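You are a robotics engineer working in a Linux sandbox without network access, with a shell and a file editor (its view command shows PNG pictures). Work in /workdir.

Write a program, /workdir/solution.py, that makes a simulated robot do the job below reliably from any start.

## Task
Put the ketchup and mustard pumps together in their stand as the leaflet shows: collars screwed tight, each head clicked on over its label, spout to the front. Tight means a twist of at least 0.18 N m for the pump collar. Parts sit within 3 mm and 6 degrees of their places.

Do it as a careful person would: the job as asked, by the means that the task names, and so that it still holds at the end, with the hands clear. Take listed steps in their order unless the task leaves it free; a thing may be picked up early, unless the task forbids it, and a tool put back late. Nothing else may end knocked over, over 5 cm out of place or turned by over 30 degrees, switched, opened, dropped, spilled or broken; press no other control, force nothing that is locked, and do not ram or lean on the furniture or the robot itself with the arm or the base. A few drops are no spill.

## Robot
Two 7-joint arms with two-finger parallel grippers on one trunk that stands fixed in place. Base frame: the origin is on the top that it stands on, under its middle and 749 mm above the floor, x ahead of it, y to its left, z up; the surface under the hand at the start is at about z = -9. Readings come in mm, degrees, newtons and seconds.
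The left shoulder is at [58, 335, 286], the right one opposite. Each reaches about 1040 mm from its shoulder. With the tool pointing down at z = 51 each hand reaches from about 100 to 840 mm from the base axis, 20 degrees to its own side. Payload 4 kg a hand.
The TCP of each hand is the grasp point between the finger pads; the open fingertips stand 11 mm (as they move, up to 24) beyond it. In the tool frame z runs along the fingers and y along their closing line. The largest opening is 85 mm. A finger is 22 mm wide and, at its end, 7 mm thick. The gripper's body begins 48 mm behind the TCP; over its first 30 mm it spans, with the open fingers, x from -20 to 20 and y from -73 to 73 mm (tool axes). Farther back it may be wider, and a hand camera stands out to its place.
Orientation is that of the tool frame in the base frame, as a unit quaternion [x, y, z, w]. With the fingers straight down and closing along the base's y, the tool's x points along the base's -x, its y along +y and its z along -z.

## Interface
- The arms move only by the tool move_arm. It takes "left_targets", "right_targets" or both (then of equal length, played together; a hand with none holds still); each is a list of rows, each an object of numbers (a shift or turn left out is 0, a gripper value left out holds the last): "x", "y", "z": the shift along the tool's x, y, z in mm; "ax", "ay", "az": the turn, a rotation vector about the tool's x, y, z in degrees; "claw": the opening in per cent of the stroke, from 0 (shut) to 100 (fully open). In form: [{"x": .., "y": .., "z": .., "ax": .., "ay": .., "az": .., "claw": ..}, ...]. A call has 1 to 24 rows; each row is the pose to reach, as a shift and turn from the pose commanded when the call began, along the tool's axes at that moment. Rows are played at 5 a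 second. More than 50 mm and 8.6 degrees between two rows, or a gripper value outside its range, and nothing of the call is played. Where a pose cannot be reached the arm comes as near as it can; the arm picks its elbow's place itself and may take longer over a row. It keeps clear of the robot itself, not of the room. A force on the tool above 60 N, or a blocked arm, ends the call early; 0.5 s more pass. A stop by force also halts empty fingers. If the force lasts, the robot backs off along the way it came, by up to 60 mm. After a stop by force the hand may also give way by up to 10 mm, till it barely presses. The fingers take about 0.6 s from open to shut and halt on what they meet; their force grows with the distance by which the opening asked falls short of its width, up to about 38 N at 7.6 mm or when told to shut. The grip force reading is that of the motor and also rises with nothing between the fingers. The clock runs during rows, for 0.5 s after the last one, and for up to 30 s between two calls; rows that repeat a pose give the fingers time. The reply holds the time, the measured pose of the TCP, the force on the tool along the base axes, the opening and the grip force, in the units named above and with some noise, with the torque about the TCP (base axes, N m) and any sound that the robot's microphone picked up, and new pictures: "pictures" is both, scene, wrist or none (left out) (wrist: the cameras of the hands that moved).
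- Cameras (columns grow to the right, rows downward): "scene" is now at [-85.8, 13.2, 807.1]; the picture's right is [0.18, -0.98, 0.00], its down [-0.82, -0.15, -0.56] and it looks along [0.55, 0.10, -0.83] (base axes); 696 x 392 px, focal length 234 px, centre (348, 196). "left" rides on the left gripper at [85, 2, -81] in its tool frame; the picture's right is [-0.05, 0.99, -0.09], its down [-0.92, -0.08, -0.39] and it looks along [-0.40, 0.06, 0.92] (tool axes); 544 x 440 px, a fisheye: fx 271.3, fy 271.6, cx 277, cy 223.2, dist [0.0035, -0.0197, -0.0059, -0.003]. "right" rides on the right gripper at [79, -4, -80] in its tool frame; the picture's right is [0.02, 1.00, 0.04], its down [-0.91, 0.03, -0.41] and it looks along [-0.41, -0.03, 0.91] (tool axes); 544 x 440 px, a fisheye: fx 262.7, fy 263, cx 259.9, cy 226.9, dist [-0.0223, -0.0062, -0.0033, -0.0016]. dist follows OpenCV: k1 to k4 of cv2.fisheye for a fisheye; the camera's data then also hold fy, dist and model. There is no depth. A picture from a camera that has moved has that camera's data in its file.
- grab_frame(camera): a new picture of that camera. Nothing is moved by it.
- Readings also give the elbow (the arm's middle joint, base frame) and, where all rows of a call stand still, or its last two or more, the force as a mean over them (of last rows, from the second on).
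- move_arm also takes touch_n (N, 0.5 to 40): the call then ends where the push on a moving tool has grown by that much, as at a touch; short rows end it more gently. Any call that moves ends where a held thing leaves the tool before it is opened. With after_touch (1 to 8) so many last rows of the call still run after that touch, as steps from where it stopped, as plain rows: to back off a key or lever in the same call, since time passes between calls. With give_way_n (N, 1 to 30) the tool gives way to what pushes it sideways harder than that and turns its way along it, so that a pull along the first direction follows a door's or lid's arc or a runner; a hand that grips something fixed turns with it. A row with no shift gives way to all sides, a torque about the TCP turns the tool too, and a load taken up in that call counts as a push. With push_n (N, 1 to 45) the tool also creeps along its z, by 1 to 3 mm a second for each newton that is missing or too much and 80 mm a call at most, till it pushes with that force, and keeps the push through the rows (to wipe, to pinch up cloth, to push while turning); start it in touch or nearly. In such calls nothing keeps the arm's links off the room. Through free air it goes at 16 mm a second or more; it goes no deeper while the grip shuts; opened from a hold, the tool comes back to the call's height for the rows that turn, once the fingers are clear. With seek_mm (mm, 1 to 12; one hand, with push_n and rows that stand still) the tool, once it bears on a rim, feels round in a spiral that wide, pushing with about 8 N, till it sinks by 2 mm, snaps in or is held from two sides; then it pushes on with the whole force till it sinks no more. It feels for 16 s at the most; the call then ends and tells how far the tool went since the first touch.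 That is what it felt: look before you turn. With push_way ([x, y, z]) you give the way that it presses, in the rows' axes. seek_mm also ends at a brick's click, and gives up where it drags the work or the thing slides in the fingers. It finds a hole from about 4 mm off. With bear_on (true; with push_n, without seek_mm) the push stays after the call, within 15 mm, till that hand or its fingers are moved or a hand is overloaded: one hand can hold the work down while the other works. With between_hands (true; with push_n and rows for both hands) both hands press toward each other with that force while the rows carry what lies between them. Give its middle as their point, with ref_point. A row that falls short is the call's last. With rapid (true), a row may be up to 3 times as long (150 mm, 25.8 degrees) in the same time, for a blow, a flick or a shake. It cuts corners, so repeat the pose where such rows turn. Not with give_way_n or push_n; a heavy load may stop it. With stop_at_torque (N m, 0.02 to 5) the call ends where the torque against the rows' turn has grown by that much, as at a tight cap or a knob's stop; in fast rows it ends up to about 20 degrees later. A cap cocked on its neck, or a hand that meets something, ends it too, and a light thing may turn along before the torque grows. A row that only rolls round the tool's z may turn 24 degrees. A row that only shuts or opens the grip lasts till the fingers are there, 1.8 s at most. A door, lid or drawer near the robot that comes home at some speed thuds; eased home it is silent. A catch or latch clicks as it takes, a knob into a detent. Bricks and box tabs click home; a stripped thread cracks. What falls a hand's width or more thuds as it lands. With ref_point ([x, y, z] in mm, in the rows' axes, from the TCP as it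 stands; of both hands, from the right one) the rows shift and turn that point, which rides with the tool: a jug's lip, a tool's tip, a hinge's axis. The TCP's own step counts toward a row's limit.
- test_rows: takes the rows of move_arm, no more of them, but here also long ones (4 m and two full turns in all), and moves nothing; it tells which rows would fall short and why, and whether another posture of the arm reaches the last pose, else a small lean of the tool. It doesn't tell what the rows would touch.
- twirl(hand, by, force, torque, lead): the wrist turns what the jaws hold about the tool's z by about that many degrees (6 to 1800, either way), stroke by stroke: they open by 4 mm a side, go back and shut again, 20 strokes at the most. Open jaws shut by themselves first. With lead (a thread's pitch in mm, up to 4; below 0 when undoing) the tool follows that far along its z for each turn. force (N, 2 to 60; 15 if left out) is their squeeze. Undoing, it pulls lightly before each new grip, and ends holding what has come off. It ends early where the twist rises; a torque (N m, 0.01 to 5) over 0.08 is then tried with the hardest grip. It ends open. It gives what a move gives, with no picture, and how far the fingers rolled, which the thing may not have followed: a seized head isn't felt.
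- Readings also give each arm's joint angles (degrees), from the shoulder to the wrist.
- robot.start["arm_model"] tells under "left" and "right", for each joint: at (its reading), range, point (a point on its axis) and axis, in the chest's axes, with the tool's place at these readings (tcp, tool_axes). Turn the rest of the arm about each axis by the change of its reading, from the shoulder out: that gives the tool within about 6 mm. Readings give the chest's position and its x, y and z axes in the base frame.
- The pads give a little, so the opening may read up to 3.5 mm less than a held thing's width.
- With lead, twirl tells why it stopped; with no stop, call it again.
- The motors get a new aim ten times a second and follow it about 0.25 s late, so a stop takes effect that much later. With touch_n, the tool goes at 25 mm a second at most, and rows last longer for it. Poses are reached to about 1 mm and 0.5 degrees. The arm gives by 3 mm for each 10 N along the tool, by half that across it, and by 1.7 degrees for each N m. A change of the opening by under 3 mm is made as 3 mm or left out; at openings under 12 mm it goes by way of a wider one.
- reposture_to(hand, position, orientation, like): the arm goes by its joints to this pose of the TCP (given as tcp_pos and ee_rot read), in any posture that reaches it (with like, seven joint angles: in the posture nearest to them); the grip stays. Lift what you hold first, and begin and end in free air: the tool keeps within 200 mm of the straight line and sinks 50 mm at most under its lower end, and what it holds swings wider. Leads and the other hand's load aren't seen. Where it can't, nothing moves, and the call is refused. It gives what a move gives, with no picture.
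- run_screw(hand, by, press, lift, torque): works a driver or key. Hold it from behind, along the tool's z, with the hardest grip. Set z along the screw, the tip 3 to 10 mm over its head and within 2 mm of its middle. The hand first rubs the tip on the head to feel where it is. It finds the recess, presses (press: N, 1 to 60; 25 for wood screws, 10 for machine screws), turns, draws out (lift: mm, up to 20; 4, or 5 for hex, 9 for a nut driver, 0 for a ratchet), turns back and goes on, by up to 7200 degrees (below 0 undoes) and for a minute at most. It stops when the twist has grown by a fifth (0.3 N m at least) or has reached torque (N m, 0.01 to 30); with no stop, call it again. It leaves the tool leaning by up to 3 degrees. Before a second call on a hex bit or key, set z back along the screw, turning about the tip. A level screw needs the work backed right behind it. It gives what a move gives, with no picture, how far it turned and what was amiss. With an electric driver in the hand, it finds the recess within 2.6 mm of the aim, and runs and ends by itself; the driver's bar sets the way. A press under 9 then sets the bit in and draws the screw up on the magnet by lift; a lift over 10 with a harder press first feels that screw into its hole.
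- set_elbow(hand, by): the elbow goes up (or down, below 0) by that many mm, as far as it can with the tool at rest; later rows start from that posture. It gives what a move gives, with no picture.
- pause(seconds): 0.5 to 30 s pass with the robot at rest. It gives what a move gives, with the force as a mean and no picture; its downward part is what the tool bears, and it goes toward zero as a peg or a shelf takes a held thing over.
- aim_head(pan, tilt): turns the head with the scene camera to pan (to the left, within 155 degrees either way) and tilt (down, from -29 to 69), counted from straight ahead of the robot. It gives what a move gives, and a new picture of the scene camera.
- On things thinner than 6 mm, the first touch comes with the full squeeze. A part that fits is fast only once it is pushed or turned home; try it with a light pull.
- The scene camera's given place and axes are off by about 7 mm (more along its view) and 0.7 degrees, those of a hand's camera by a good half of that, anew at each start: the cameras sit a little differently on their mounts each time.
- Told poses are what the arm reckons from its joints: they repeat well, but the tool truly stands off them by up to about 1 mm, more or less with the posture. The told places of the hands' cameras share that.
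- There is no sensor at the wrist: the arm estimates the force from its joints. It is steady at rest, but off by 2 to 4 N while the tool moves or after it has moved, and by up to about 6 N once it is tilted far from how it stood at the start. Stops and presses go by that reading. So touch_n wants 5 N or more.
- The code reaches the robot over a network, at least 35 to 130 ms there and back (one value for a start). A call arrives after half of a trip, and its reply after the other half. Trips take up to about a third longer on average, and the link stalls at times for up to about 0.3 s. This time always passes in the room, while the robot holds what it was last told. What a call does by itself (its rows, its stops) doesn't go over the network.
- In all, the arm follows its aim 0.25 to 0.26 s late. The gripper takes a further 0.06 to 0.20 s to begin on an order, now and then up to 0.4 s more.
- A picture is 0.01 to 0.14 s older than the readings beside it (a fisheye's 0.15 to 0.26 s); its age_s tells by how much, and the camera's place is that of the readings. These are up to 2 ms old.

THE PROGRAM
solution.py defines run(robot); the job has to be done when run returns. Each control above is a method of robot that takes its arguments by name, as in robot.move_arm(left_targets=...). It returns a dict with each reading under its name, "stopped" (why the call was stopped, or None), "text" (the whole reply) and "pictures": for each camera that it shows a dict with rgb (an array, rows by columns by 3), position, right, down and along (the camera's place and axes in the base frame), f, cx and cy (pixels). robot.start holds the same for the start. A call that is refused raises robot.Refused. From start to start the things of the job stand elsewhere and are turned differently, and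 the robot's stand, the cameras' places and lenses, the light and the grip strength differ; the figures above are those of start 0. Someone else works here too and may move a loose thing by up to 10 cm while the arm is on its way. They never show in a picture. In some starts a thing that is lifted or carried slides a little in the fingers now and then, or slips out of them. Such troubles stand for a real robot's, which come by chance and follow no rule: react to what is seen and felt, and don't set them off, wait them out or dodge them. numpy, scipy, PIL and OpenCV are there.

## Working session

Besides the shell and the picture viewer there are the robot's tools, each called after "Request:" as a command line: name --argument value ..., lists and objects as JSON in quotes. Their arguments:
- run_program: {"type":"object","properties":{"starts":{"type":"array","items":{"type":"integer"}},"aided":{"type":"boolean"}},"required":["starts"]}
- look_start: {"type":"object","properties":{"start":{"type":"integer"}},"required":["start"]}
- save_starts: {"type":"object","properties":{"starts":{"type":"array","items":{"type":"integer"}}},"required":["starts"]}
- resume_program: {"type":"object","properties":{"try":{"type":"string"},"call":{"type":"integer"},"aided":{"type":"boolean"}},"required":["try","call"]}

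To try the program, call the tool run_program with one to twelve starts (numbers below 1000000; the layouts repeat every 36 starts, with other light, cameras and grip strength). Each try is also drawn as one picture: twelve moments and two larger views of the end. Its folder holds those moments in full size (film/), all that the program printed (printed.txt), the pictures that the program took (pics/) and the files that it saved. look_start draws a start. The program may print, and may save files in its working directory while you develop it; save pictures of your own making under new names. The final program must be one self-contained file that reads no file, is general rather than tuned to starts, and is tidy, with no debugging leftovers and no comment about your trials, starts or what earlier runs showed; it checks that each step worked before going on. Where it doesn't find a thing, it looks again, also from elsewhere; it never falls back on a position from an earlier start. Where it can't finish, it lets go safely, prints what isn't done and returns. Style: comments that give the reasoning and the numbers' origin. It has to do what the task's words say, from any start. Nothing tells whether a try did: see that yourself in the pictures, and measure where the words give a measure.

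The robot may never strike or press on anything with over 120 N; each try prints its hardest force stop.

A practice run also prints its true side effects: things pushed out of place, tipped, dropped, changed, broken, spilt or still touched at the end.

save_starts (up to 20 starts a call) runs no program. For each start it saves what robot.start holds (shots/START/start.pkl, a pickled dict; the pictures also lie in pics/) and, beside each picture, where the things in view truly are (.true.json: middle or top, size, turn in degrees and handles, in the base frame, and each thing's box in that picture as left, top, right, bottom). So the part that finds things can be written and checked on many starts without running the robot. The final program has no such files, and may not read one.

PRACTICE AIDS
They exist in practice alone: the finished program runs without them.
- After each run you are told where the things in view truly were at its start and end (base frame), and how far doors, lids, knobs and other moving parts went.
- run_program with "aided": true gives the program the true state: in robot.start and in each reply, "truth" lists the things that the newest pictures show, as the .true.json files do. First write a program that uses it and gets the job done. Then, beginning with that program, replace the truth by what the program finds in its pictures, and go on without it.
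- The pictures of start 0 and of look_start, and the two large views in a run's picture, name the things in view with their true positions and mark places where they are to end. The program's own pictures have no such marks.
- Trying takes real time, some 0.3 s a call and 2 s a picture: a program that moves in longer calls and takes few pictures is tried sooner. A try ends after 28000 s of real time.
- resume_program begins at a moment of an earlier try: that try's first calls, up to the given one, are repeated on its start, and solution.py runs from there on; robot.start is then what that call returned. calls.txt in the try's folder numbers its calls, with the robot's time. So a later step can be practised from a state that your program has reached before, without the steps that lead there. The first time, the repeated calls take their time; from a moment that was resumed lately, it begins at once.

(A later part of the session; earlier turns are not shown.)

```bash
cd /workdir && cat src/70_job.py
```

```text
# ---------------------------------------------------------------- the job

# Where each hand looks from: azimuth (outward) and distance of the wrist from the shoulder, roll, lean. Every
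# spot in reach is in several views, and the mixed rolls and leans lay open how the camera sits on the hand.
SURVEY = [(28, 470, 70, 8), (38, 540, 15, 0), (20, 600, 0, -5), (-2, 610, -10, -15), (-20, 610, 25, -12),
          (-38, 610, 0, -10), (-42, 470, -70, 8), (-52, 340, -90, 0), (-42, 290, -15, 0), (-12, 300, 0, 0),
          (5, 440, -85, 0), (-12, 560, 0, 15), (-18, 420, 85, 0)]

# Where to try next, along and across the hand, when a part meets a rim. The camera judges "along" less well.
PROBES = [(0, 0), (0, 0), (-1.6, 0), (1.6, 0), (0, 1.6), (0, -1.6), (-3.2, 0), (3.2, 0), (-4.8, 0), (4.8, 0)]

TWIST = 0.3             # N m; 0.18 is asked for, and the arm only estimates its torque
THREAD_PITCH = 2        # mm
THREAD_LENGTH = 6       # mm; a collar is tight after about three turns
SETBACKS_IN_A_ROW = 8   # then the step is given up


class Job:
    def __init__(self, robot):
        self.robot, self.scene = robot, Scene()
        left, right = self.arms = Arm(robot, "left"), Arm(robot, "right")
        self.planners = {left: Planner(self.scene, left, right), right: Planner(self.scene, right, left)}
        self.arm = left         # the arm at work; the other one rests
        self.plan = None        # what it is about
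        self.held = None        # the part in its hand as last measured, in the tool's frame
        self.settled = None     # its pose there when it was gripped, or after its last slide
        self.failed = []        # grips that went wrong, as (arm, tool pose)
        self.screwed = collections.Counter()    # how far each collar has been turned
        self.clicked = {}       # whether each head has been heard to snap on
        self.fast = []          # collars that are tight and heads that are pressed home

    @property
    def planner(self):
        return self.planners[self.arm]

    @property
    def in_hand(self):
        return [self.held.at(self.arm.tool @ self.held.pose)] if self.held else []

    # Getting about

    def work_with(self, arm):
        if arm is not self.arm:
            self.arm.rest()
            self.arm = arm
        elif arm.twisted:
            arm.rise()

    def travel(self, goals, opening=None):
        """Takes the hand to the first of some poses to which there is a way, and tells which that was.

        An empty hand gets its opening on the way. A way that was just wide enough when it was planned may be
        a little narrower once things are measured from near.
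        """
        for margin, goal in itertools.product((25, 10), goals):
            if legs := self.planner.way(self.arm.tool, goal, opening or self.arm.opening, self.held, margin):
                break
        else:
            raise Trouble(f"there is no clear way for the {self.arm.side} arm")
        for number, leg in enumerate(legs):
            if number == 1 or norm(leg[-1].pos - leg[0].pos) > 3:
                self.arm.follow(leg, 32 if self.held else 42, opening if number == 1 else None)
        return goal

    # Looking

    def survey(self, shift):
        views = []
        for arm in self.arms:
            self.work_with(arm)
            arm.rise()
            for azimuth, radius, roll, lean in SURVEY:
                wrist = arm.polar(arm.sign * (azimuth + shift), radius, 0, hand_down(arm.sign * roll, lean))
                arm.follow(arm.arc(arm.tool, (wrist @ Pose(arm.hand * UP)).at_height(SAFE_HEIGHT)), opening=STROKE)
                views.append(arm.look())
        return views

    def get_to_know_the_table(self):
        """Finds out how the cameras sit and where all things are. What one survey misses, more are made for."""
        scene, views = self.scene, []
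        for arm in self.arms:
            arm.rest()
        for shift in (0, 8, -4):
            views += self.survey(shift)
            matches = matched_rays(views)
            errors = calibrate(views, *matches)
            for arm in self.arms:
                own = [view for view in views if view.side == arm.side]
                arm.camera_error, arm.white = errors[arm.side], white_of(own)
                for view in own:
                    arm.corrected(view)
            if scene.stand or scene.find_stand(views):
                scene.find_leaflet(crossings(views, *matches))
                scene.find_parts(views)
                if not any(map(scene.missing, PARTS)):
                    break
        if not scene.stand:
            raise Trouble("the stand with its labels is nowhere to be seen")
        scene.find_trays(views)

    def look_round(self, spot):
        """Four views round a spot, to find out where the things near it are now."""
        arm = min(self.arms, key=lambda arm: norm((spot - arm.shoulder)[:2]) - 150 * (arm is self.arm))
        self.work_with(arm)
        arm.rise()
        out, views = (spot - arm.shoulder)[:2], []
        radius, azimuth = np.clip(norm(out), 400, 620), arm.sign * np.clip(arm.sign * heading(out), -42, 35)
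        for farther, aside in ((-100, -90), (-100, 90), (50, 110), (50, -110)):
            pose = arm.polar(azimuth + np.degrees(aside / radius), radius + farther, SAFE_HEIGHT, hand_down(0))
            arm.follow(arm.arc(arm.tool, pose), opening=STROKE)
            views.append(arm.look())
        self.scene.take_stock(views)

    def measure(self, things, views, shift, angle):
        if not self.scene.track(things, views, shift, angle, self.in_hand):
            raise Trouble(f"the {things[0].kind.name} is not where it should be")

    def check_neighbours(self, part, views):
        """Someone may have moved what stood round the part, maybe into the hand's way."""
        for other in self.scene.loose:
            if other is not part and norm(other.middle - part.middle) < 190:
                note("neighbour", other.kind.name, round(s, 2)) if (s := self.scene.support(other, views)) < .6 else None  # DEBUG
                if self.scene.support(other, views) < GONE:
                    raise Trouble(f"a {other.kind.name} beside the {part.kind.name} has moved")

    def check_hold(self, view):
        """Sees how the part lies in the fingers. It may have slid down, or even swung between the pads;
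        each is believed only if it fits clearly better than the simpler account."""
        part = self.held.at(view.tool @ self.settled)
        if abs(self.arm.opening - self.plan.grip.width) > 4.5:
            raise Trouble(f"the {part.kind.name} has slipped")
        pads, turns = Pose(view.tool.outer(15 * UP), about_z(heading(view.tool.rot[:, 1]) - 90)), part.kind.symmetry > 0
        fits = [fit(part, [view], [], (along, 1, down), (0.3, swing, spin * turns), frame=pads)
                for along, down, swing, spin in ((0.6, 0.6, 0.6, 0.7), (0.6, 5, 0.6, 0.7), (3, 5, 6, 3))]
        account = np.argmax([support - doubt * CLEARLY_BETTER for (_, support), doubt in zip(fits, (0, 1, 2.5))])
        compare(f"held {account} {np.array([f[1] for f in fits]).round(2).tolist()} foot moved {view.tool.inner(fits[account][0].pose.pos) - self.settled.pos}", fits[account][0])  # DEBUG
        self.held = part.at(view.tool.inverse() @ fits[account][0].pose)
        if account:
            self.settled = self.held.pose

    def measure_seat(self, kind, bay, views):
        """Where a part belongs, going by what it sits on. Measured with the camera that also measures the
        part, so that the errors of that camera and its arm drop out."""
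        scene, pump = self.scene, self.scene.pumps[bay]
        self.measure([scene.stand, *scene.built], views, (1.2, 1.2, 0), 0.7)
        seat = scene.seat(kind, bay)
        if kind is JAR:
            return seat
        # A pump has a millimetre or two of play in its bay, and each of its parts a little more.
        base = next(part for part in pump if part.kind is STEP_OF[kind].base)
        scene.track(pump, views, (0.6, 0.6, 0), 0.8, self.in_hand, free=False)
        scene.track([base], views, (0.5, 0.5, 0), 0, self.in_hand, free=False)
        rot = about_z(wrap(base.pose.yaw - seat.yaw, 180) * (kind is LID)) @ seat.rot
        return Pose(base.outer(base.kind.height * UP), rot).at_height(seat.pos[2])

    # Handling one part

    def take(self, part, grip):
        """Comes down on a part, measuring it twice on the way, grips it and lifts it a little."""
        arm, views = self.arm, []

        def over(rise):
            return (part.pose @ grip.tool).shifted(rise * UP)

        self.failed.append((arm, over(0)))
        depth = part.skin[:, 2].max() - over(0).outer(hand_cloud(round(grip.width)))[:, 2].min()
        self.travel([over(max(depth + 100, self.scene.floor + 175 - over(0).pos[2]))], grip.opening)
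        for rise in (depth + 16, depth + 6):
            views.append(arm.look())
            self.measure([part], views[-1:], (2, 2, 0), 2)
            self.measure([part], views, (1, 1, 0.5), 1.2)
            self.check_neighbours(part, views[-1:])
            arm.plumb(over(rise))
        if arm.feel(over(0), 4) and arm.feel(over(0), 1.5) and arm.tool.pos[2] > over(2.5).pos[2]:
            raise Trouble(f"the fingers met something on their way to the {part.kind.name}")
        # The fingers centre the part between them; along and across the pads it stays where it stood.
        stray = arm.tool.inner(over(0).pos) * (1, 0, 1)
        arm.set_opening(0)
        if not max(grip.width - 4.5, 0.5) < arm.opening < grip.width + 4.5:
            arm.set_opening(grip.opening)
            raise Trouble(f"the fingers missed the {part.kind.name}")
        self.failed.pop()
        self.scene.loose.remove(part)
        self.settled = grip.tool.inverse().shifted(stray)
        self.held = part.at(self.settled)
        arm.plumb(arm.tool.shifted(FIRST_LIFT * UP), 12)    # gently out of a socket or off a peg

    def set_in(self, part, bay):
        """Lowers the held part into its seat, and tries beside it if it meets a rim. Gives the seat."""
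        arm, kind, step = self.arm, part.kind, STEP_OF[part.kind]
        yaws = {over: yaw for _, yaw, over in self.planner.settings(part, self.plan.grip, bay)}
        turned = Pose(rot=about_z(yaws[self.travel(yaws)]))

        def aim(probe):
            view = arm.look()
            self.check_hold(view)
            return (self.measure_seat(kind, bay, [view]) @ turned).shifted(about_z(arm.tool.yaw) @ (*probe, 0))

        def over(rise):
            return seat.shifted(rise * UP) @ self.held.pose.inverse()

        seat, entry = aim((0, 0)), part.scale * (step.entry - step.home)
        arm.plumb(over(entry + 12))
        for probe in PROBES:
            seat = aim(probe)
            let_go = self.planner.let_go_height(part, self.held.pose.inverse(), self.plan.grip)
            arm.plumb(over(entry + 5))
            # Short rows where it may meet something: a stop comes a good row late, at 3 N for each mm.
            for rise, row in ((entry - 5, 1.5), (step.slack + 3, 5), (-5, 1.5)):
                rise = max(rise, let_go) if let_go else rise
                # The force reading wanders by some newtons, so a touch counts when it comes twice.
                bears = over(rise + 1).pos[2] < arm.tool.pos[2] and arm.feel(over(rise), row) and arm.feel(over(rise), 1.5)
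                if bears:
                    break
            # A head is a tight fit and may stick early; lifted then, it would take the whole pump along.
            short = (arm.press([16]) if kind in HEADS else arm.tool.pos[2]) - over(let_go).pos[2]
            note("set in", kind.name, probe, "short %.1f let_go %.1f" % (short, let_go), bears)  # DEBUG
            if kind is PLUNGER and not bears and not arm.feel(over(-15), 1.5):
                self.scene.pumps[bay].pop()
                raise Trouble("the plunger finds no spring in the barrel")
            if short < step.slack:
                return seat
            arm.plumb(arm.tool.at_height(over(entry + 12).pos[2]))
        raise Trouble(f"the {kind.name} stops {short:.0f} mm over its seat")

    def put_aside(self):
        """Puts the held part down, if that can be done where it lies well for building in. Tells where."""
        _, _, as_taken, grip, _ = self.plan
        options = [*self.planner.put_downs(self.held, grip), (as_taken, as_taken.pose @ grip.tool)]
        handy = itertools.islice((option for option in options if self.plans([option[0]])), 3)
        overs = {tool.shifted(130 * UP): (part, tool) for part, tool in [*handy, *options]}
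        for _ in range(3):
            part, tool = overs[self.travel(overs)]
            note("PUT ASIDE", part.kind.name, part.middle, "tilt", round(part.pose.tilt), "lean", round(180 - tool.tilt))  # DEBUG
            if not (self.arm.feel(tool.shifted(12 * UP), 5) and self.arm.feel(tool.shifted(12 * UP), 1.5)):
                self.arm.feel(tool.shifted(-8 * UP), 1.5)
                break
            overs = {over: option for over, option in overs.items() if norm(option[1].pos - tool.pos) > 80}
        self.arm.set_opening(grip.opening)
        return part.middle

    def let_go(self, grip):
        """Opens the hand and lifts it off. Gives two views of what it held."""
        arm, views = self.arm, []
        arm.set_opening(grip.opening)
        self.held, start = None, arm.tool
        for rise in (50, 110):
            arm.plumb(start.shifted(rise * UP))
            views.append(arm.look())
        return views

    def build_in(self, plan):
        _, arm, part, grip, bay = self.plan = plan
        note("PLAN", part.kind.name, arm.side, bay and bay.name, "cost %.1f lean %.0f/%.0f width %.0f open %.0f" % (plan.cost, 180 - (part.pose @ grip.tool).tilt, 180 - grip.tool.tilt, grip.width, grip.opening))  # DEBUG
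        self.work_with(arm)
        self.take(part, grip)
        if not bay:
            raise Trouble(f"the {part.kind.name} lay so that it has to be put down and gripped anew")
        arm.heard = ""
        part.pose = seat = self.set_in(part, bay)
        views = self.let_go(grip)
        if part.kind is not SPRING:     # which drops out of sight; the plunger will feel it
            self.measure([part], views, (1.2, 1.2, 2), 2)
            note("SEATED", part.kind.name, part.pose.pos - seat.pos, "angle %.1f" % part.pose.angle_to(seat))  # DEBUG
        if part.kind in HEADS:
            self.clicked[part.kind] = "snap" in arm.heard
        elif part.pose.pos[2] < seat.pos[2] + SEATED:
            part.pose = part.pose.at_height(seat.pos[2])
        else:
            self.scene.loose.append(part)
            raise Trouble(f"the {part.kind.name} hangs over its seat")
        self.scene.pumps[bay].append(part)

    # Making fast

    def come_over(self, part, grip, yaws):
        """Brings the hand that reaches it best over a part in the stand. Gives the pose for the grip.

        yaws: how the grip may be turned round the part.
        """
        def cost(choice):
            arm, tool = choice
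            room = self.planners[arm].room(tool.shifted(7 * UP), grip.opening, but=[part])
            return self.planners[arm].strain(tool) + squeeze_cost(room) - (arm is self.arm)

        tools = [Pose(part.pose.pos, about_z(part.pose.yaw + yaw)) @ grip.tool for yaw in yaws]
        arm, tool = min(itertools.product(self.arms, tools), key=cost)
        self.work_with(arm)
        self.travel([tool.shifted(70 * UP)], grip.opening)
        before = part.pose
        self.measure([part], [arm.look()], (1, 1, 0), 1)
        return Pose(tool.pos + part.pose.pos - before.pos, about_z(part.pose.yaw - before.yaw) @ tool.rot)

    def screw_tight(self, collar):
        grip = grip_at_top(collar, (0, 0), collar.scale * STEP_OF[COLLAR].width, 0, 0, 5)
        tool = self.come_over(collar, grip, range(0, 360, 15))
        self.arm.plumb(tool.shifted(22 * UP))
        self.arm.feel(tool, 4)
        stopped, full_turns = None, 360 * THREAD_LENGTH / THREAD_PITCH
        for _ in range(3):
            if not stopped:
                reply = self.arm.twirl(by=720, force=20, torque=TWIST, lead=THREAD_PITCH)
                self.screwed[collar] += reply["fingers rolled"]
                stopped = reply["stopped"]
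        note("rolled", self.screwed[collar], stopped)  # DEBUG
        tight = "torque asked" in (stopped or "")
        if tight and self.screwed[collar] < full_turns / 2:     # cocked on the thread: back off, to begin anew
            self.arm.twirl(by=-max(self.screwed.pop(collar), 90), force=40, lead=-THREAD_PITCH)
            tight, stopped = False, "it binds too early"
        views = self.let_go(grip)
        if not tight:
            raise Trouble(f"the collar isn't tight: {stopped or 'it keeps turning'}")
        collar.pose = collar.pose.shifted(-THREAD_LENGTH * collar.scale * UP)
        self.fast.append(collar)
        # The last chance to see the plunger's tip well: a held head will hide it.
        pump = next(pump for pump in self.scene.pumps.values() if collar in pump)
        self.measure(pump, views, (1, 1, 0), 1)
        for part in pump[-2:]:
            self.scene.track([part], views, (0.7, 0.7, 0), 0, [], free=False)

    def press_home(self, head):
        """Presses on a head's top with the flat fingertips. That levels it, and unlike the pads they can't slide."""
        grip = Grip(head, Pose(head.scale * head.kind.height * UP, hand_down(0)), 12, 0)
        tool = self.come_over(head, grip, (0, 30, -30, 180, 150, -150))
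        arm, home = self.arm, self.scene.seat(head.kind, head.kind).pos[2]
        arm.heard = ""
        arm.plumb(tool.shifted(15 * UP))
        arm.feel(tool.shifted(-10 * UP), 1.5)
        short = arm.press([20, 28] if self.clicked.get(head.kind) else [20, 28, 36, 45, 45]) - grip.tool.pos[2] - home
        self.clicked[head.kind] = self.clicked.get(head.kind) or "snap" in arm.heard
        note("press_home", "%.1f" % short, self.clicked[head.kind], arm.heard)  # DEBUG
        views = self.let_go(grip)
        # The catch takes with a jump of 5 mm, so a head that is low enough is on even if it went unheard.
        if short > (SEATED if self.clicked[head.kind] else 2):
            raise Trouble(f"the {head.kind.name} stays {short:.0f} mm short of clicking on")
        head.pose = Pose(head.pose.pos, about_z(head.pose.yaw)).at_height(home)
        self.fast.append(head)
        self.measure([head], views, (1.2, 1.2, 0.5), 1.5)

    def turn_to_front(self, head):
        """A head turns freely with its plunger."""
        grip = grip_at_top(head, (0, 0), head.scale * STEP_OF[head.kind].width, 0, 0, 7)
        tool = self.come_over(head, grip, (0, 180))
        self.arm.plumb(tool.shifted(25 * UP))
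        self.arm.feel(tool, 4)
        self.arm.set_opening(0)
        self.arm.follow([Pose(tool.pos, about_z(self.scene.stand.pose.yaw - head.pose.yaw) @ tool.rot)])
        head.pose = Pose(head.pose.pos, self.scene.stand.pose.rot)
        self.measure([head], self.let_go(grip), (1, 1, 0), 2)

    # The whole

    def plans(self, parts):
        """The best plan for each of some parts and each bay that needs it next."""
        plans = []
        for part, (bay, kind) in itertools.product(parts, self.scene.next_kinds().items()):
            best = None
            for arm in sorted(self.arms, key=lambda arm: norm(arm.shoulder - part.middle)) if part.kind is kind else []:
                best = self.planners[arm].best_plan(part, bay, self.failed, best.cost - 0.3 if best else 40) or best
            plans += [best] if best else []
        return plans

    def choose(self):
        """The next move. With two bays open, the parts are shared out so that both moves are easy."""
        scene, kinds = self.scene, self.scene.next_kinds().values()
        on_stand = [part for part in scene.loose if STAND.prisms[0].outline.distance(scene.stand.inner(part.middle)) < 0]
        parts = on_stand or [part for part in scene.loose if part.kind in kinds]
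        plans = self.plans(parts) or [plan for part in parts for planner in self.planners.values()
                                      if (plan := planner.best_shift(part, self.failed, 60))]

        def cost_in_all(plan):
            rest = [other.cost for other in plans if other.part is not plan.part and other.bay is not plan.bay]
            return 1.1 * plan.cost + min(rest, default=50) + 0.4 * (plan.arm is not self.arm)

        if not plans:
            raise Trouble(f"no {' or '.join({kind.name for kind in kinds})} is in sight and in reach")
        return min(plans, key=cost_in_all)

    def to_do(self):
        """What is left, in the leaflet's order: for each thing its wording and how it is done."""
        scene = self.scene
        if not scene.stand:
            return [("finding the stand, and all after it", self.get_to_know_the_table)]
        left = []
        for number, step in enumerate(STEPS):
            for bay, pump in sorted(scene.pumps.items(), key=lambda item: -len(item[1])):
                name = f"{bay.name.split()[0]} pump's {step.kinds[0].name.split()[-1]}"
                part = pump[number] if number < len(pump) else None
                if not part:
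                    left.append((f"building in the {name}", lambda: self.build_in(self.choose())))
                elif part.kind is COLLAR and part not in self.fast:
                    left.append((f"screwing down the {name}", functools.partial(self.screw_tight, part)))
                elif part.kind in HEADS and part not in self.fast:
                    left.append((f"clicking on the {name}", functools.partial(self.press_home, part)))
                elif part.kind in HEADS and abs(wrap(part.pose.yaw - scene.stand.pose.yaw)) > 3.5:   # of the 6 allowed
                    left.append((f"turning the {name} to the front", functools.partial(self.turn_to_front, part)))
        return left

    def free_the_hand(self):
        """Gives the places where the part that was held may be now."""
        spots = [part.middle for part in self.in_hand]
        if self.held:
            self.arm.set_opening(0)
            if self.arm.opening > 0.5:
                spots.append(self.put_aside())
            elif self.held.kind is SPRING:  # lost right over a barrel, it is in there, or the plunger will tell
                for bay in self.scene.next_kinds():
                    if norm((spots[0] - (seat := self.scene.seat(SPRING, bay)).pos)[:2]) < 6:
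                        self.scene.pumps[bay].append(self.held.at(seat))
            self.held = None
        return spots

    def recover(self, setbacks):
        """After a setback: finds out where things are now, near the hand at first, then all over the table."""
        for spot in self.free_the_hand()[::-1] or [self.arm.tool.pos]:
            self.look_round(spot)
        if any(map(self.scene.missing, PARTS)):
            self.scene.take_stock(self.survey(3 * (setbacks % 4)))

    def do(self):
        setbacks = 0
        while self.to_do() and setbacks < SETBACKS_IN_A_ROW:
            try:
                if setbacks and self.scene.stand:
                    self.recover(setbacks)
                self.to_do()[0][1]()
                setbacks = 0
            except (Trouble, self.robot.Refused) as trouble:
                print(f"Setback: {trouble}.")
                note("SETBACK", trouble)  # DEBUG
                setbacks += 1
        try:
            self.free_the_hand()
            self.arm.rest()
        except (Trouble, self.robot.Refused) as trouble:
            print(f"The {self.arm.side} hand can't be put to rest: {trouble}.")
        left = [wording for wording, _ in self.to_do()]
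        print(f"Not done: {'; '.join(left)}." if left else "Both pumps are put together.")


def run(robot):
    Job(robot).do()
```

```bash
cd /workdir && cat src/00_head.py src/05_hand.py src/10_view.py src/50_arm.py
```

```text
"""Assemble the ketchup and mustard pumps in their stand.

Units are mm, degrees and newtons; places are in the base frame unless a name says otherwise.
"""
import collections
import functools
import itertools

import cv2
import numpy as np
from scipy import ndimage
from scipy.spatial.transform import Rotation

UP = np.array([0.0, 0.0, 1.0])


class Trouble(Exception):
    """A step did not work out; the message says what was seen or felt."""


# ---------------------------------------------------------------- frames

def turn(vector):
    """Rotation matrix of a rotation vector in degrees."""
    return cv2.Rodrigues(np.radians(np.asarray(vector, float)))[0]


def turn_vector(rot):
    return Rotation.from_matrix(rot).as_rotvec(degrees=True)


def about_z(angle):
    return turn([0, 0, angle])


def about_x(angle):
    return turn([angle, 0, 0])


def about_y(angle):
    return turn([0, angle, 0])


def heading(vector):
    return np.degrees(np.arctan2(vector[1], vector[0]))


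def wrap(angle, period=360):
    return (angle + period / 2) % period - period / 2


def norm(vectors):
    return np.linalg.norm(vectors, axis=-1)


def unit(vectors):
    return vectors / (norm(vectors)[..., None] + 1e-12)


class Pose:
    """A rigid frame: where its origin is and how its axes (the columns of rot) point."""

    def __init__(self, pos=(0, 0, 0), rot=None):
        self.pos = np.array(pos, float)
        self.rot = np.eye(3) if rot is None else rot

    def __matmul__(self, other):
        return Pose(self.outer(other.pos), self.rot @ other.rot)

    def inverse(self):
        rot = np.linalg.inv(self.rot)   # with the transpose, rounding errors would triple at each measurement
        return Pose(-rot @ self.pos, rot)

    def outer(self, points):
        """Points given in this frame, seen from the frame that it lies in."""
        return np.asarray(points) @ self.rot.T + self.pos

    def inner(self, points):
        return (np.asarray(points) - self.pos) @ self.rot

    def shifted(self, shift):
        return Pose(self.pos + shift, self.rot)

    def at_height(self, z):
        return Pose([self.pos[0], self.pos[1], z], self.rot)

    def toward(self, other, share):
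        """The pose that lies so much of the way to another."""
        return Pose(self.pos + share * (other.pos - self.pos), self.rot @ turn(share * turn_vector(self.rot.T @ other.rot)))

    def angle_to(self, other):
        return np.degrees(np.arccos(np.clip(((self.rot * other.rot).sum() - 1) / 2, -1, 1)))

    @property
    def yaw(self):
        return heading(self.rot[:, 0])

    @property
    def tilt(self):
        return np.degrees(np.arccos(np.clip(self.rot[2, 2], -1, 1)))


def hand_down(yaw, lean=0.0):
    """Tool axes with the fingers down and the camera's side (tool x) toward yaw.

    A lean turns the tool about its closing line, so the pads stay upright; above 0 it takes the
    wrist toward the camera's side.
    """
    return about_z(yaw) @ about_y(lean) @ np.diag([1.0, -1.0, -1.0])
# ---------------------------------------------------------------- the hand's shape

STROKE = 85.0
PIECES_IN_SIGHT = 9     # the fingers and the palm; the other pieces lie behind the hand's own camera


def finger_reach(opening):
    """How far the fingertips stand beyond the TCP: 11 mm open, 24 shut, swinging on 57 mm links."""
    return np.sqrt(57.15 ** 2 - (opening / 2 - 5.6) ** 2) - 32.6


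def along_outline(corners, step):
    """Points at most `step` apart round a closed outline, its corners among them."""
    corners = np.asarray(corners, float)
    return np.vstack([np.linspace(a, b, int(norm(b - a) / step) + 1, endpoint=False)
                      for a, b in zip(corners, np.roll(corners, -1, 0))])


@functools.lru_cache(None)
def hand_pieces(opening):
    """The hand as convex pieces, each a cloud of surface points in the tool frame.

    The sizes are those of the robot's description, the rest as one hand's camera sees the other.
    """
    pad, tip = opening / 2, finger_reach(opening)

    def prism(outline, x_from, x_to, step):
        rim = along_outline(outline, step)
        return np.array([(x, y, z) for x in np.linspace(x_from, x_to, int((x_to - x_from) / step) + 2) for y, z in rim])

    finger = [
        prism([(pad, tip), (pad + 7, tip), (pad + 13, tip - 5), (pad + 15, tip - 38), (pad, tip - 38)], -11, 11, 4),
        prism([(pad + 2, tip - 38), (pad + 15, tip - 35), (pad + 33, tip - 47), (pad + 33, tip - 57),
               (pad + 2, tip - 52)], -14, 14, 6),
        prism([(pad + 1, tip - 40), (pad + 14, tip - 40), (pad + 14, tip - 50), (20, -82), (6, -76)], -20, 20, 6),
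        prism([(pad + 20, tip - 50), (pad + 33, tip - 50), (74, tip - 92), (58, tip - 98)], -14, 14, 6),
    ]
    body = [prism([(-22, -62), (22, -62), (44, -80), (44, -140), (-44, -140), (-44, -80)], -38, 38, 8),
            prism([(-22, -74), (22, -74), (22, -130), (-22, -130)], -60, 104, 8),     # the camera on its bracket
            prism([(-46, -130), (46, -130), (46, -190), (-46, -190)], -42, 82, 16)]    # the wrist
    return finger + [piece * [1, -1, 1] for piece in finger] + body
# ---------------------------------------------------------------- pictures

LENS_ANGLE = 1.0    # rad; the fisheye pictures are black from a little beyond this on


class View:
    """A picture of a hand's fisheye camera, with the pose and the opening of that hand."""

    def __init__(self, side, picture, tool, opening):
        self.side, self.tool, self.opening = side, tool, opening
        self.rgb = np.ascontiguousarray(picture["rgb"], np.uint8)
        axes = np.array([picture["right"], picture["down"], picture["along"]], float).T
        self.told = Pose(picture["position"], Rotation.from_matrix(axes).as_matrix())
        self.camera, self.white = self.told, None
        self.focal = np.array([picture["f"], picture["fy"]], float)
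        # The told centre counts from the picture's corner, OpenCV from the first pixel's middle.
        self.centre = np.array([picture["cx"], picture["cy"]], float) - 0.5
        self.dist = np.array(picture["dist"], float)

    def _stretch(self, angle):
        k, a2 = self.dist, angle * angle
        return 1 + a2 * (k[0] + a2 * (k[1] + a2 * (k[2] + a2 * k[3])))

    def pixels(self, points):
        """Where base-frame points show. The lens ends near 1.2 rad; the cap keeps its model sane."""
        local = self.camera.inner(points)
        radius = np.hypot(local[..., 0], local[..., 1]) + 1e-9
        angle = np.minimum(np.arctan2(radius, local[..., 2]), 1.35)
        return self.centre + self.focal * local[..., :2] * (angle * self._stretch(angle) / radius)[..., None]

    def rays(self, pixels):
        """Unit lines of sight through pixels, in the camera's axes."""
        flat = (pixels - self.centre) / self.focal
        angle = radius = norm(flat)
        for _ in range(8):
            angle = np.minimum(radius / self._stretch(angle), 1.35)
        return np.concatenate([unit(flat) * np.sin(angle)[..., None], np.cos(angle)[..., None]], -1)

    def colours(self, pixels):
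        """Colours at a two-dimensional array of pixel places; a well lit white thing gives about 1."""
        return cv2.remap(self.rgb, pixels.astype(np.float32), None, cv2.INTER_CUBIC) / self.white

    def free_distance(self):
        """For each pixel, how far it is from the hand, the lens's circle and the picture's border."""
        rows, columns = np.indices(self.rgb.shape[:2])
        radius = norm((np.stack([columns, rows], -1) - self.centre) / self.focal)
        mask = (radius < LENS_ANGLE * self._stretch(LENS_ANGLE)).astype(np.uint8)
        mask[[0, -1]] = mask[:, [0, -1]] = 0
        for piece in hand_pieces(round(self.opening))[:PIECES_IN_SIGHT]:
            cv2.fillConvexPoly(mask, cv2.convexHull(np.rint(self.pixels(self.tool.outer(piece))).astype(np.int32)), 0)
        return cv2.distanceTransform(mask, cv2.DIST_L2, 3)

    def shows(self, pixels, margin=3):
        """Whether the room shows at these pixel places."""
        columns, rows = np.moveaxis(np.clip(np.rint(pixels).astype(int), 0, np.array(self.rgb.shape[1::-1]) - 1), -1, 0)
        return self.free_distance[rows, columns] > margin


def ramp(value, none, full):
    return np.clip((value - none) / (full - none), 0, 1)


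class Tone:
    """A family of colours: a hue (red over green, green over blue), its play, and a range of brightness."""

    def __init__(self, hue, play, darkest, brightest):
        self.hue, self.play, self.darkest, self.brightest = hue, play, darkest, brightest

    def __call__(self, colours):
        """How well colours belong to the family, from 0 to 1."""
        red, green, blue = np.moveaxis(colours, -1, 0)
        level = np.maximum(np.maximum(red, green), blue)
        off = ((red - green) / (level + 0.1) - self.hue[0]) ** 2 + ((green - blue) / (level + 0.1) - self.hue[1]) ** 2
        return (np.exp(-off / (2 * self.play ** 2))
                * ramp(level, self.darkest - 0.2, self.darkest) * ramp(level, self.brightest + 0.2, self.brightest))


WHITE = Tone((0, 0), 0.1, 0.75, 9)
STEEL = Tone((0.02, 0.02), 0.1, 0.5, 9)
COILS = Tone((0.03, 0.06), 0.12, 0.5, 9)    # steel with the table showing through
DARK = Tone((0, 0), 0.12, 0, 0.5)
BLACK = Tone((0, 0), 0.2, 0, 0.18)
TEAL = Tone((-0.26, -0.07), 0.13, 0.2, 9)
YELLOW = Tone((0.15, 0.62), 0.2, 0.5, 9)
RED = Tone((0.62, 0.03), 0.2, 0.4, 9)
# ---------------------------------------------------------------- arms

SPAN = (256, 729)   # shoulder to wrist: the elbow's stops allow 243 to 735
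JOINT_LIMITS = np.array([170, 120, 170, 145, 165, 112, 165])    # the told ranges, less a reserve
SAFE_HEIGHT = 315   # TCP height at which an empty hand clears all on the table; the leaflet is tallest, 270
REST_AZIMUTH = 42   # outward, where a resting arm leaves the table to the other one


class Arm:
    """One arm with its hand and camera: its latest readings and its ways of moving."""

    def __init__(self, robot, side):
        self.robot, self.side = robot, side
        self.sign = 1 if side == "left" else -1
        model = robot.start["arm_model"][side]
        joints = np.array(model["point"])
        self.shoulder = joints[1] + robot.start["chest position"]
        self.upper, self.fore = norm(joints[3] - joints[1]), norm(joints[5] - joints[3])
        self.hand = norm(model["tcp"] - joints[5])
        self.camera_error, self.white = Pose(), None
        self.heard = ""     # the sounds during this arm's moves, until someone clears them
        self._read(robot.start)

    def _read(self, reply):
        side = self.side
        self.tool = Pose(reply[side + "_tcp_pos"], Rotation.from_quat(reply[side + "_ee_rot"]).as_matrix())
        self.opening = reply[side + "_width"]
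        self.joints = np.array(reply[side + "_joint angles"])
        self.heard += str(reply.get("heard") or "")
        return reply

    # Reckoning

    def wrist(self, pose):
        """The wrist's middle, seen from the shoulder."""
        return pose.pos - self.hand * pose.rot[:, 2] - self.shoulder

    def posture(self, pose):
        """The joint angles for a pose within the span, with the elbow straight above the line to the wrist."""
        wrist, a, b = self.wrist(pose), self.upper, self.fore
        span = np.clip(norm(wrist), a - b + 1, a + b - 1)
        elbow = 180 - np.degrees(np.arccos((a * a + b * b - span * span) / (2 * a * b)))
        lift = np.degrees(np.arccos(unit(wrist)[2]) - np.arccos((a * a + span * span - b * b) / (2 * a * span)))
        rest = (about_z(heading(wrist)) @ about_y(lift + elbow)).T @ pose.rot
        twist, roll = heading(rest[:, 2]), heading([rest[2, 0], -rest[2, 1]])
        bend = np.degrees(np.arccos(np.clip(rest[2, 2], -1, 1)))
        return np.array([-self.sign * heading(wrist), lift, 0, elbow, self.sign * twist, bend, self.sign * roll])

    def links(self, pose):
        """Points along the middle of the arm, from behind the hand to near the shoulder."""
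        wrist = self.wrist(pose)
        elbow = about_z(heading(wrist)) @ about_y(self.posture(pose)[1]) @ UP * self.upper
        return self.shoulder + spread_along([wrist + 130 * pose.rot[:, 2], wrist, elbow, elbow / 3], 30)[0]

    def reaches(self, path):
        """Whether all poses of a path are in reach, with no joint at its stop or flipping over between two."""
        if not all(SPAN[0] <= norm(self.wrist(pose)) <= SPAN[1] for pose in path):
            return False
        postures = np.array([self.posture(pose) for pose in path])
        return (abs(postures) < JOINT_LIMITS).all() and (abs(np.diff(postures, axis=0)) < 60).all()

    def eased(self, pose):
        """The pose, tipped about the TCP just enough (30 degrees at most) to bring it into reach. For free air."""
        for _ in range(30):
            wrist = self.wrist(pose)
            excess = norm(wrist) - np.clip(norm(wrist), *SPAN) or max(self.posture(pose)[5] + 1 - JOINT_LIMITS[5], 0)
            if not excess:
                break
            pose = Pose(pose.pos, turn(np.sign(excess) * unit(np.cross(wrist, UP))) @ pose.rot)
        return pose

    def polar(self, azimuth, radius, z, rot):
        """A pose counted round the shoulder; rot is for an azimuth of 0."""
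        return Pose(self.shoulder * [1, 1, 0], about_z(azimuth)) @ Pose([radius, 0, z], rot)

    def arc(self, start, end):
        """A path that swings round the shoulder, so that it neither folds the arm up nor winds the wrist past its stop."""
        ends = []
        for pose in (start, end):
            out = (pose.pos - self.shoulder)[:2]
            ends.append([heading(out), norm(out), pose.pos[2], wrap(pose.yaw - heading(out)),
                         *turn_vector(hand_down(pose.yaw).T @ pose.rot)])
        count = 2 + int(max(norm(end.pos - start.pos) / 35, abs(ends[1][3] - ends[0][3]) / 15))
        return [self.eased(self.polar(azimuth, radius, z, hand_down(roll) @ turn(tip)))
                for azimuth, radius, z, roll, *tip in np.linspace(*ends, count)]

    # Moving

    def _rows(self, poses, opening=None):
        """The rows count from the measured pose, not the commanded one, which takes out any sag."""
        rows = []
        for pose in poses:
            step = self.tool.inverse() @ pose
            row = dict(zip(("x", "y", "z", "ax", "ay", "az"), np.r_[step.pos, turn_vector(step.rot)].round(3).tolist()))
            rows.append(row if opening is None else {**row, "claw": float(np.clip(100 * opening / STROKE, 0, 100))})
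        return {self.side + "_targets": rows}

    def play(self, poses, opening=None, **options):
        return self._read(self.robot.move_arm(**self._rows(poses, opening), **options))

    def follow(self, path, step=42, opening=None):
        """Go along a path through free air, at most step mm a row, starting and stopping softly."""
        path = [self.tool, *path]
        run = np.cumsum([0] + [max(norm(b.pos - a.pos) / step, a.angle_to(b) / 7.8, 1e-6) for a, b in zip(path, path[1:])])
        calls = int(np.ceil(run[-1] / 22))
        count = int(np.ceil(run[-1] / calls)) + 2
        speed = np.minimum(np.minimum(np.arange(1, count + 1), np.arange(count, 0, -1)), 3)
        for call in range(calls):
            marks = np.interp((call + np.cumsum(speed) / speed.sum()) * run[-1] / calls, run, np.arange(len(path))) - 1e-9
            poses = [path[int(mark)].toward(path[int(mark) + 1], mark % 1) for mark in marks]
            if "fall short" in self.robot.test_rows(**self._rows(poses))["text"]:
                raise Trouble(f"the {self.side} arm can't go that way")
            reply = self.play(poses, opening)
            if reply["stopped"] or norm(self.tool.pos - poses[-1].pos) > 15:
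                raise Trouble(f"the {self.side} arm did not get through: {reply['stopped'] or 'it fell short'}")

    def plumb(self, goal, step=30):
        """Go up or down to a pose, on the upright line through it."""
        heights = np.linspace(self.tool.pos[2], goal.pos[2], 2 + int(abs(goal.pos[2] - self.tool.pos[2]) / 20))
        self.follow([self.eased(goal.at_height(z)) for z in heights], step)

    def feel(self, goal, step, force=8):
        """Go straight to a pose, step mm a row, unless something is touched first. Tells whether it was."""
        start = self.tool
        count = int(max(norm(goal.pos - start.pos) / step, start.angle_to(goal) / 4)) + 1
        for shares in np.array_split(np.arange(1, count + 1) / count, (count + 23) // 24):
            if self.play([start.toward(goal, share) for share in shares], touch_n=force)["stopped"]:
                return True
        return False

    def press(self, forces):
        """From touch, presses straight down, harder each time, and once more after a snap. Gives the height reached.

        Under load the arm gives outward, by 3 mm at 45 N, so each push aims anew at where it began.
        """
        start = self.tool

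        def push(force):
            self.play([start.at_height(self.tool.pos[2])] * 8, push_n=force, push_way=(-UP @ self.tool.rot).tolist())

        for force in forces:
            snapped = "snap" in self.heard
            push(force)
            if snapped:
                break
        lowest = self.tool.pos[2]
        push(4)     # a push stays after its call, and would throw the next rows off
        return lowest

    def twirl(self, **options):
        return self._read(self.robot.twirl(hand=self.side, **options))

    def set_opening(self, opening):
        self.play([self.tool] * 2, opening)

    @property
    def twisted(self):
        """Rows near the arm's own foot turn its first and third joint against each other, and the elbow sinks aside."""
        return abs(self.joints[2]) > 45

    def rise(self):
        """Up to where an empty hand clears everything. From an awkward posture the arm goes on by its joints."""
        awkward = self.twisted or self.tool.tilt < 145
        height = SAFE_HEIGHT + 50 * awkward     # on such a way the hand may sink by 50 mm
        if self.tool.pos[2] < height - 5:
            self.plumb(self.tool.at_height(height), 40)
        if awkward:
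            goal = self.eased(Pose(self.tool.pos, hand_down(heading(self.tool.pos - self.shoulder))))
            self._read(self.robot.reposture_to(hand=self.side, position=goal.pos.tolist(), like=self.posture(goal).tolist(),
                                               orientation=Rotation.from_matrix(goal.rot).as_quat().tolist()))

    def rest(self):
        goal = self.polar(self.sign * REST_AZIMUTH, 420, 330, hand_down(0))
        if norm(self.tool.pos - goal.pos) > 20 or self.tool.angle_to(goal) > 20:
            self.rise()
            self.follow(self.arc(self.tool, goal))

    def look(self):
        """A picture at rest: the row that stands still outlasts the picture's age."""
        picture = self.play([self.tool], pictures="wrist")["pictures"][self.side]
        return self.corrected(View(self.side, picture, self.tool, self.opening))

    def corrected(self, view):
        view.camera, view.white = view.told @ self.camera_error, self.white
        return view
```

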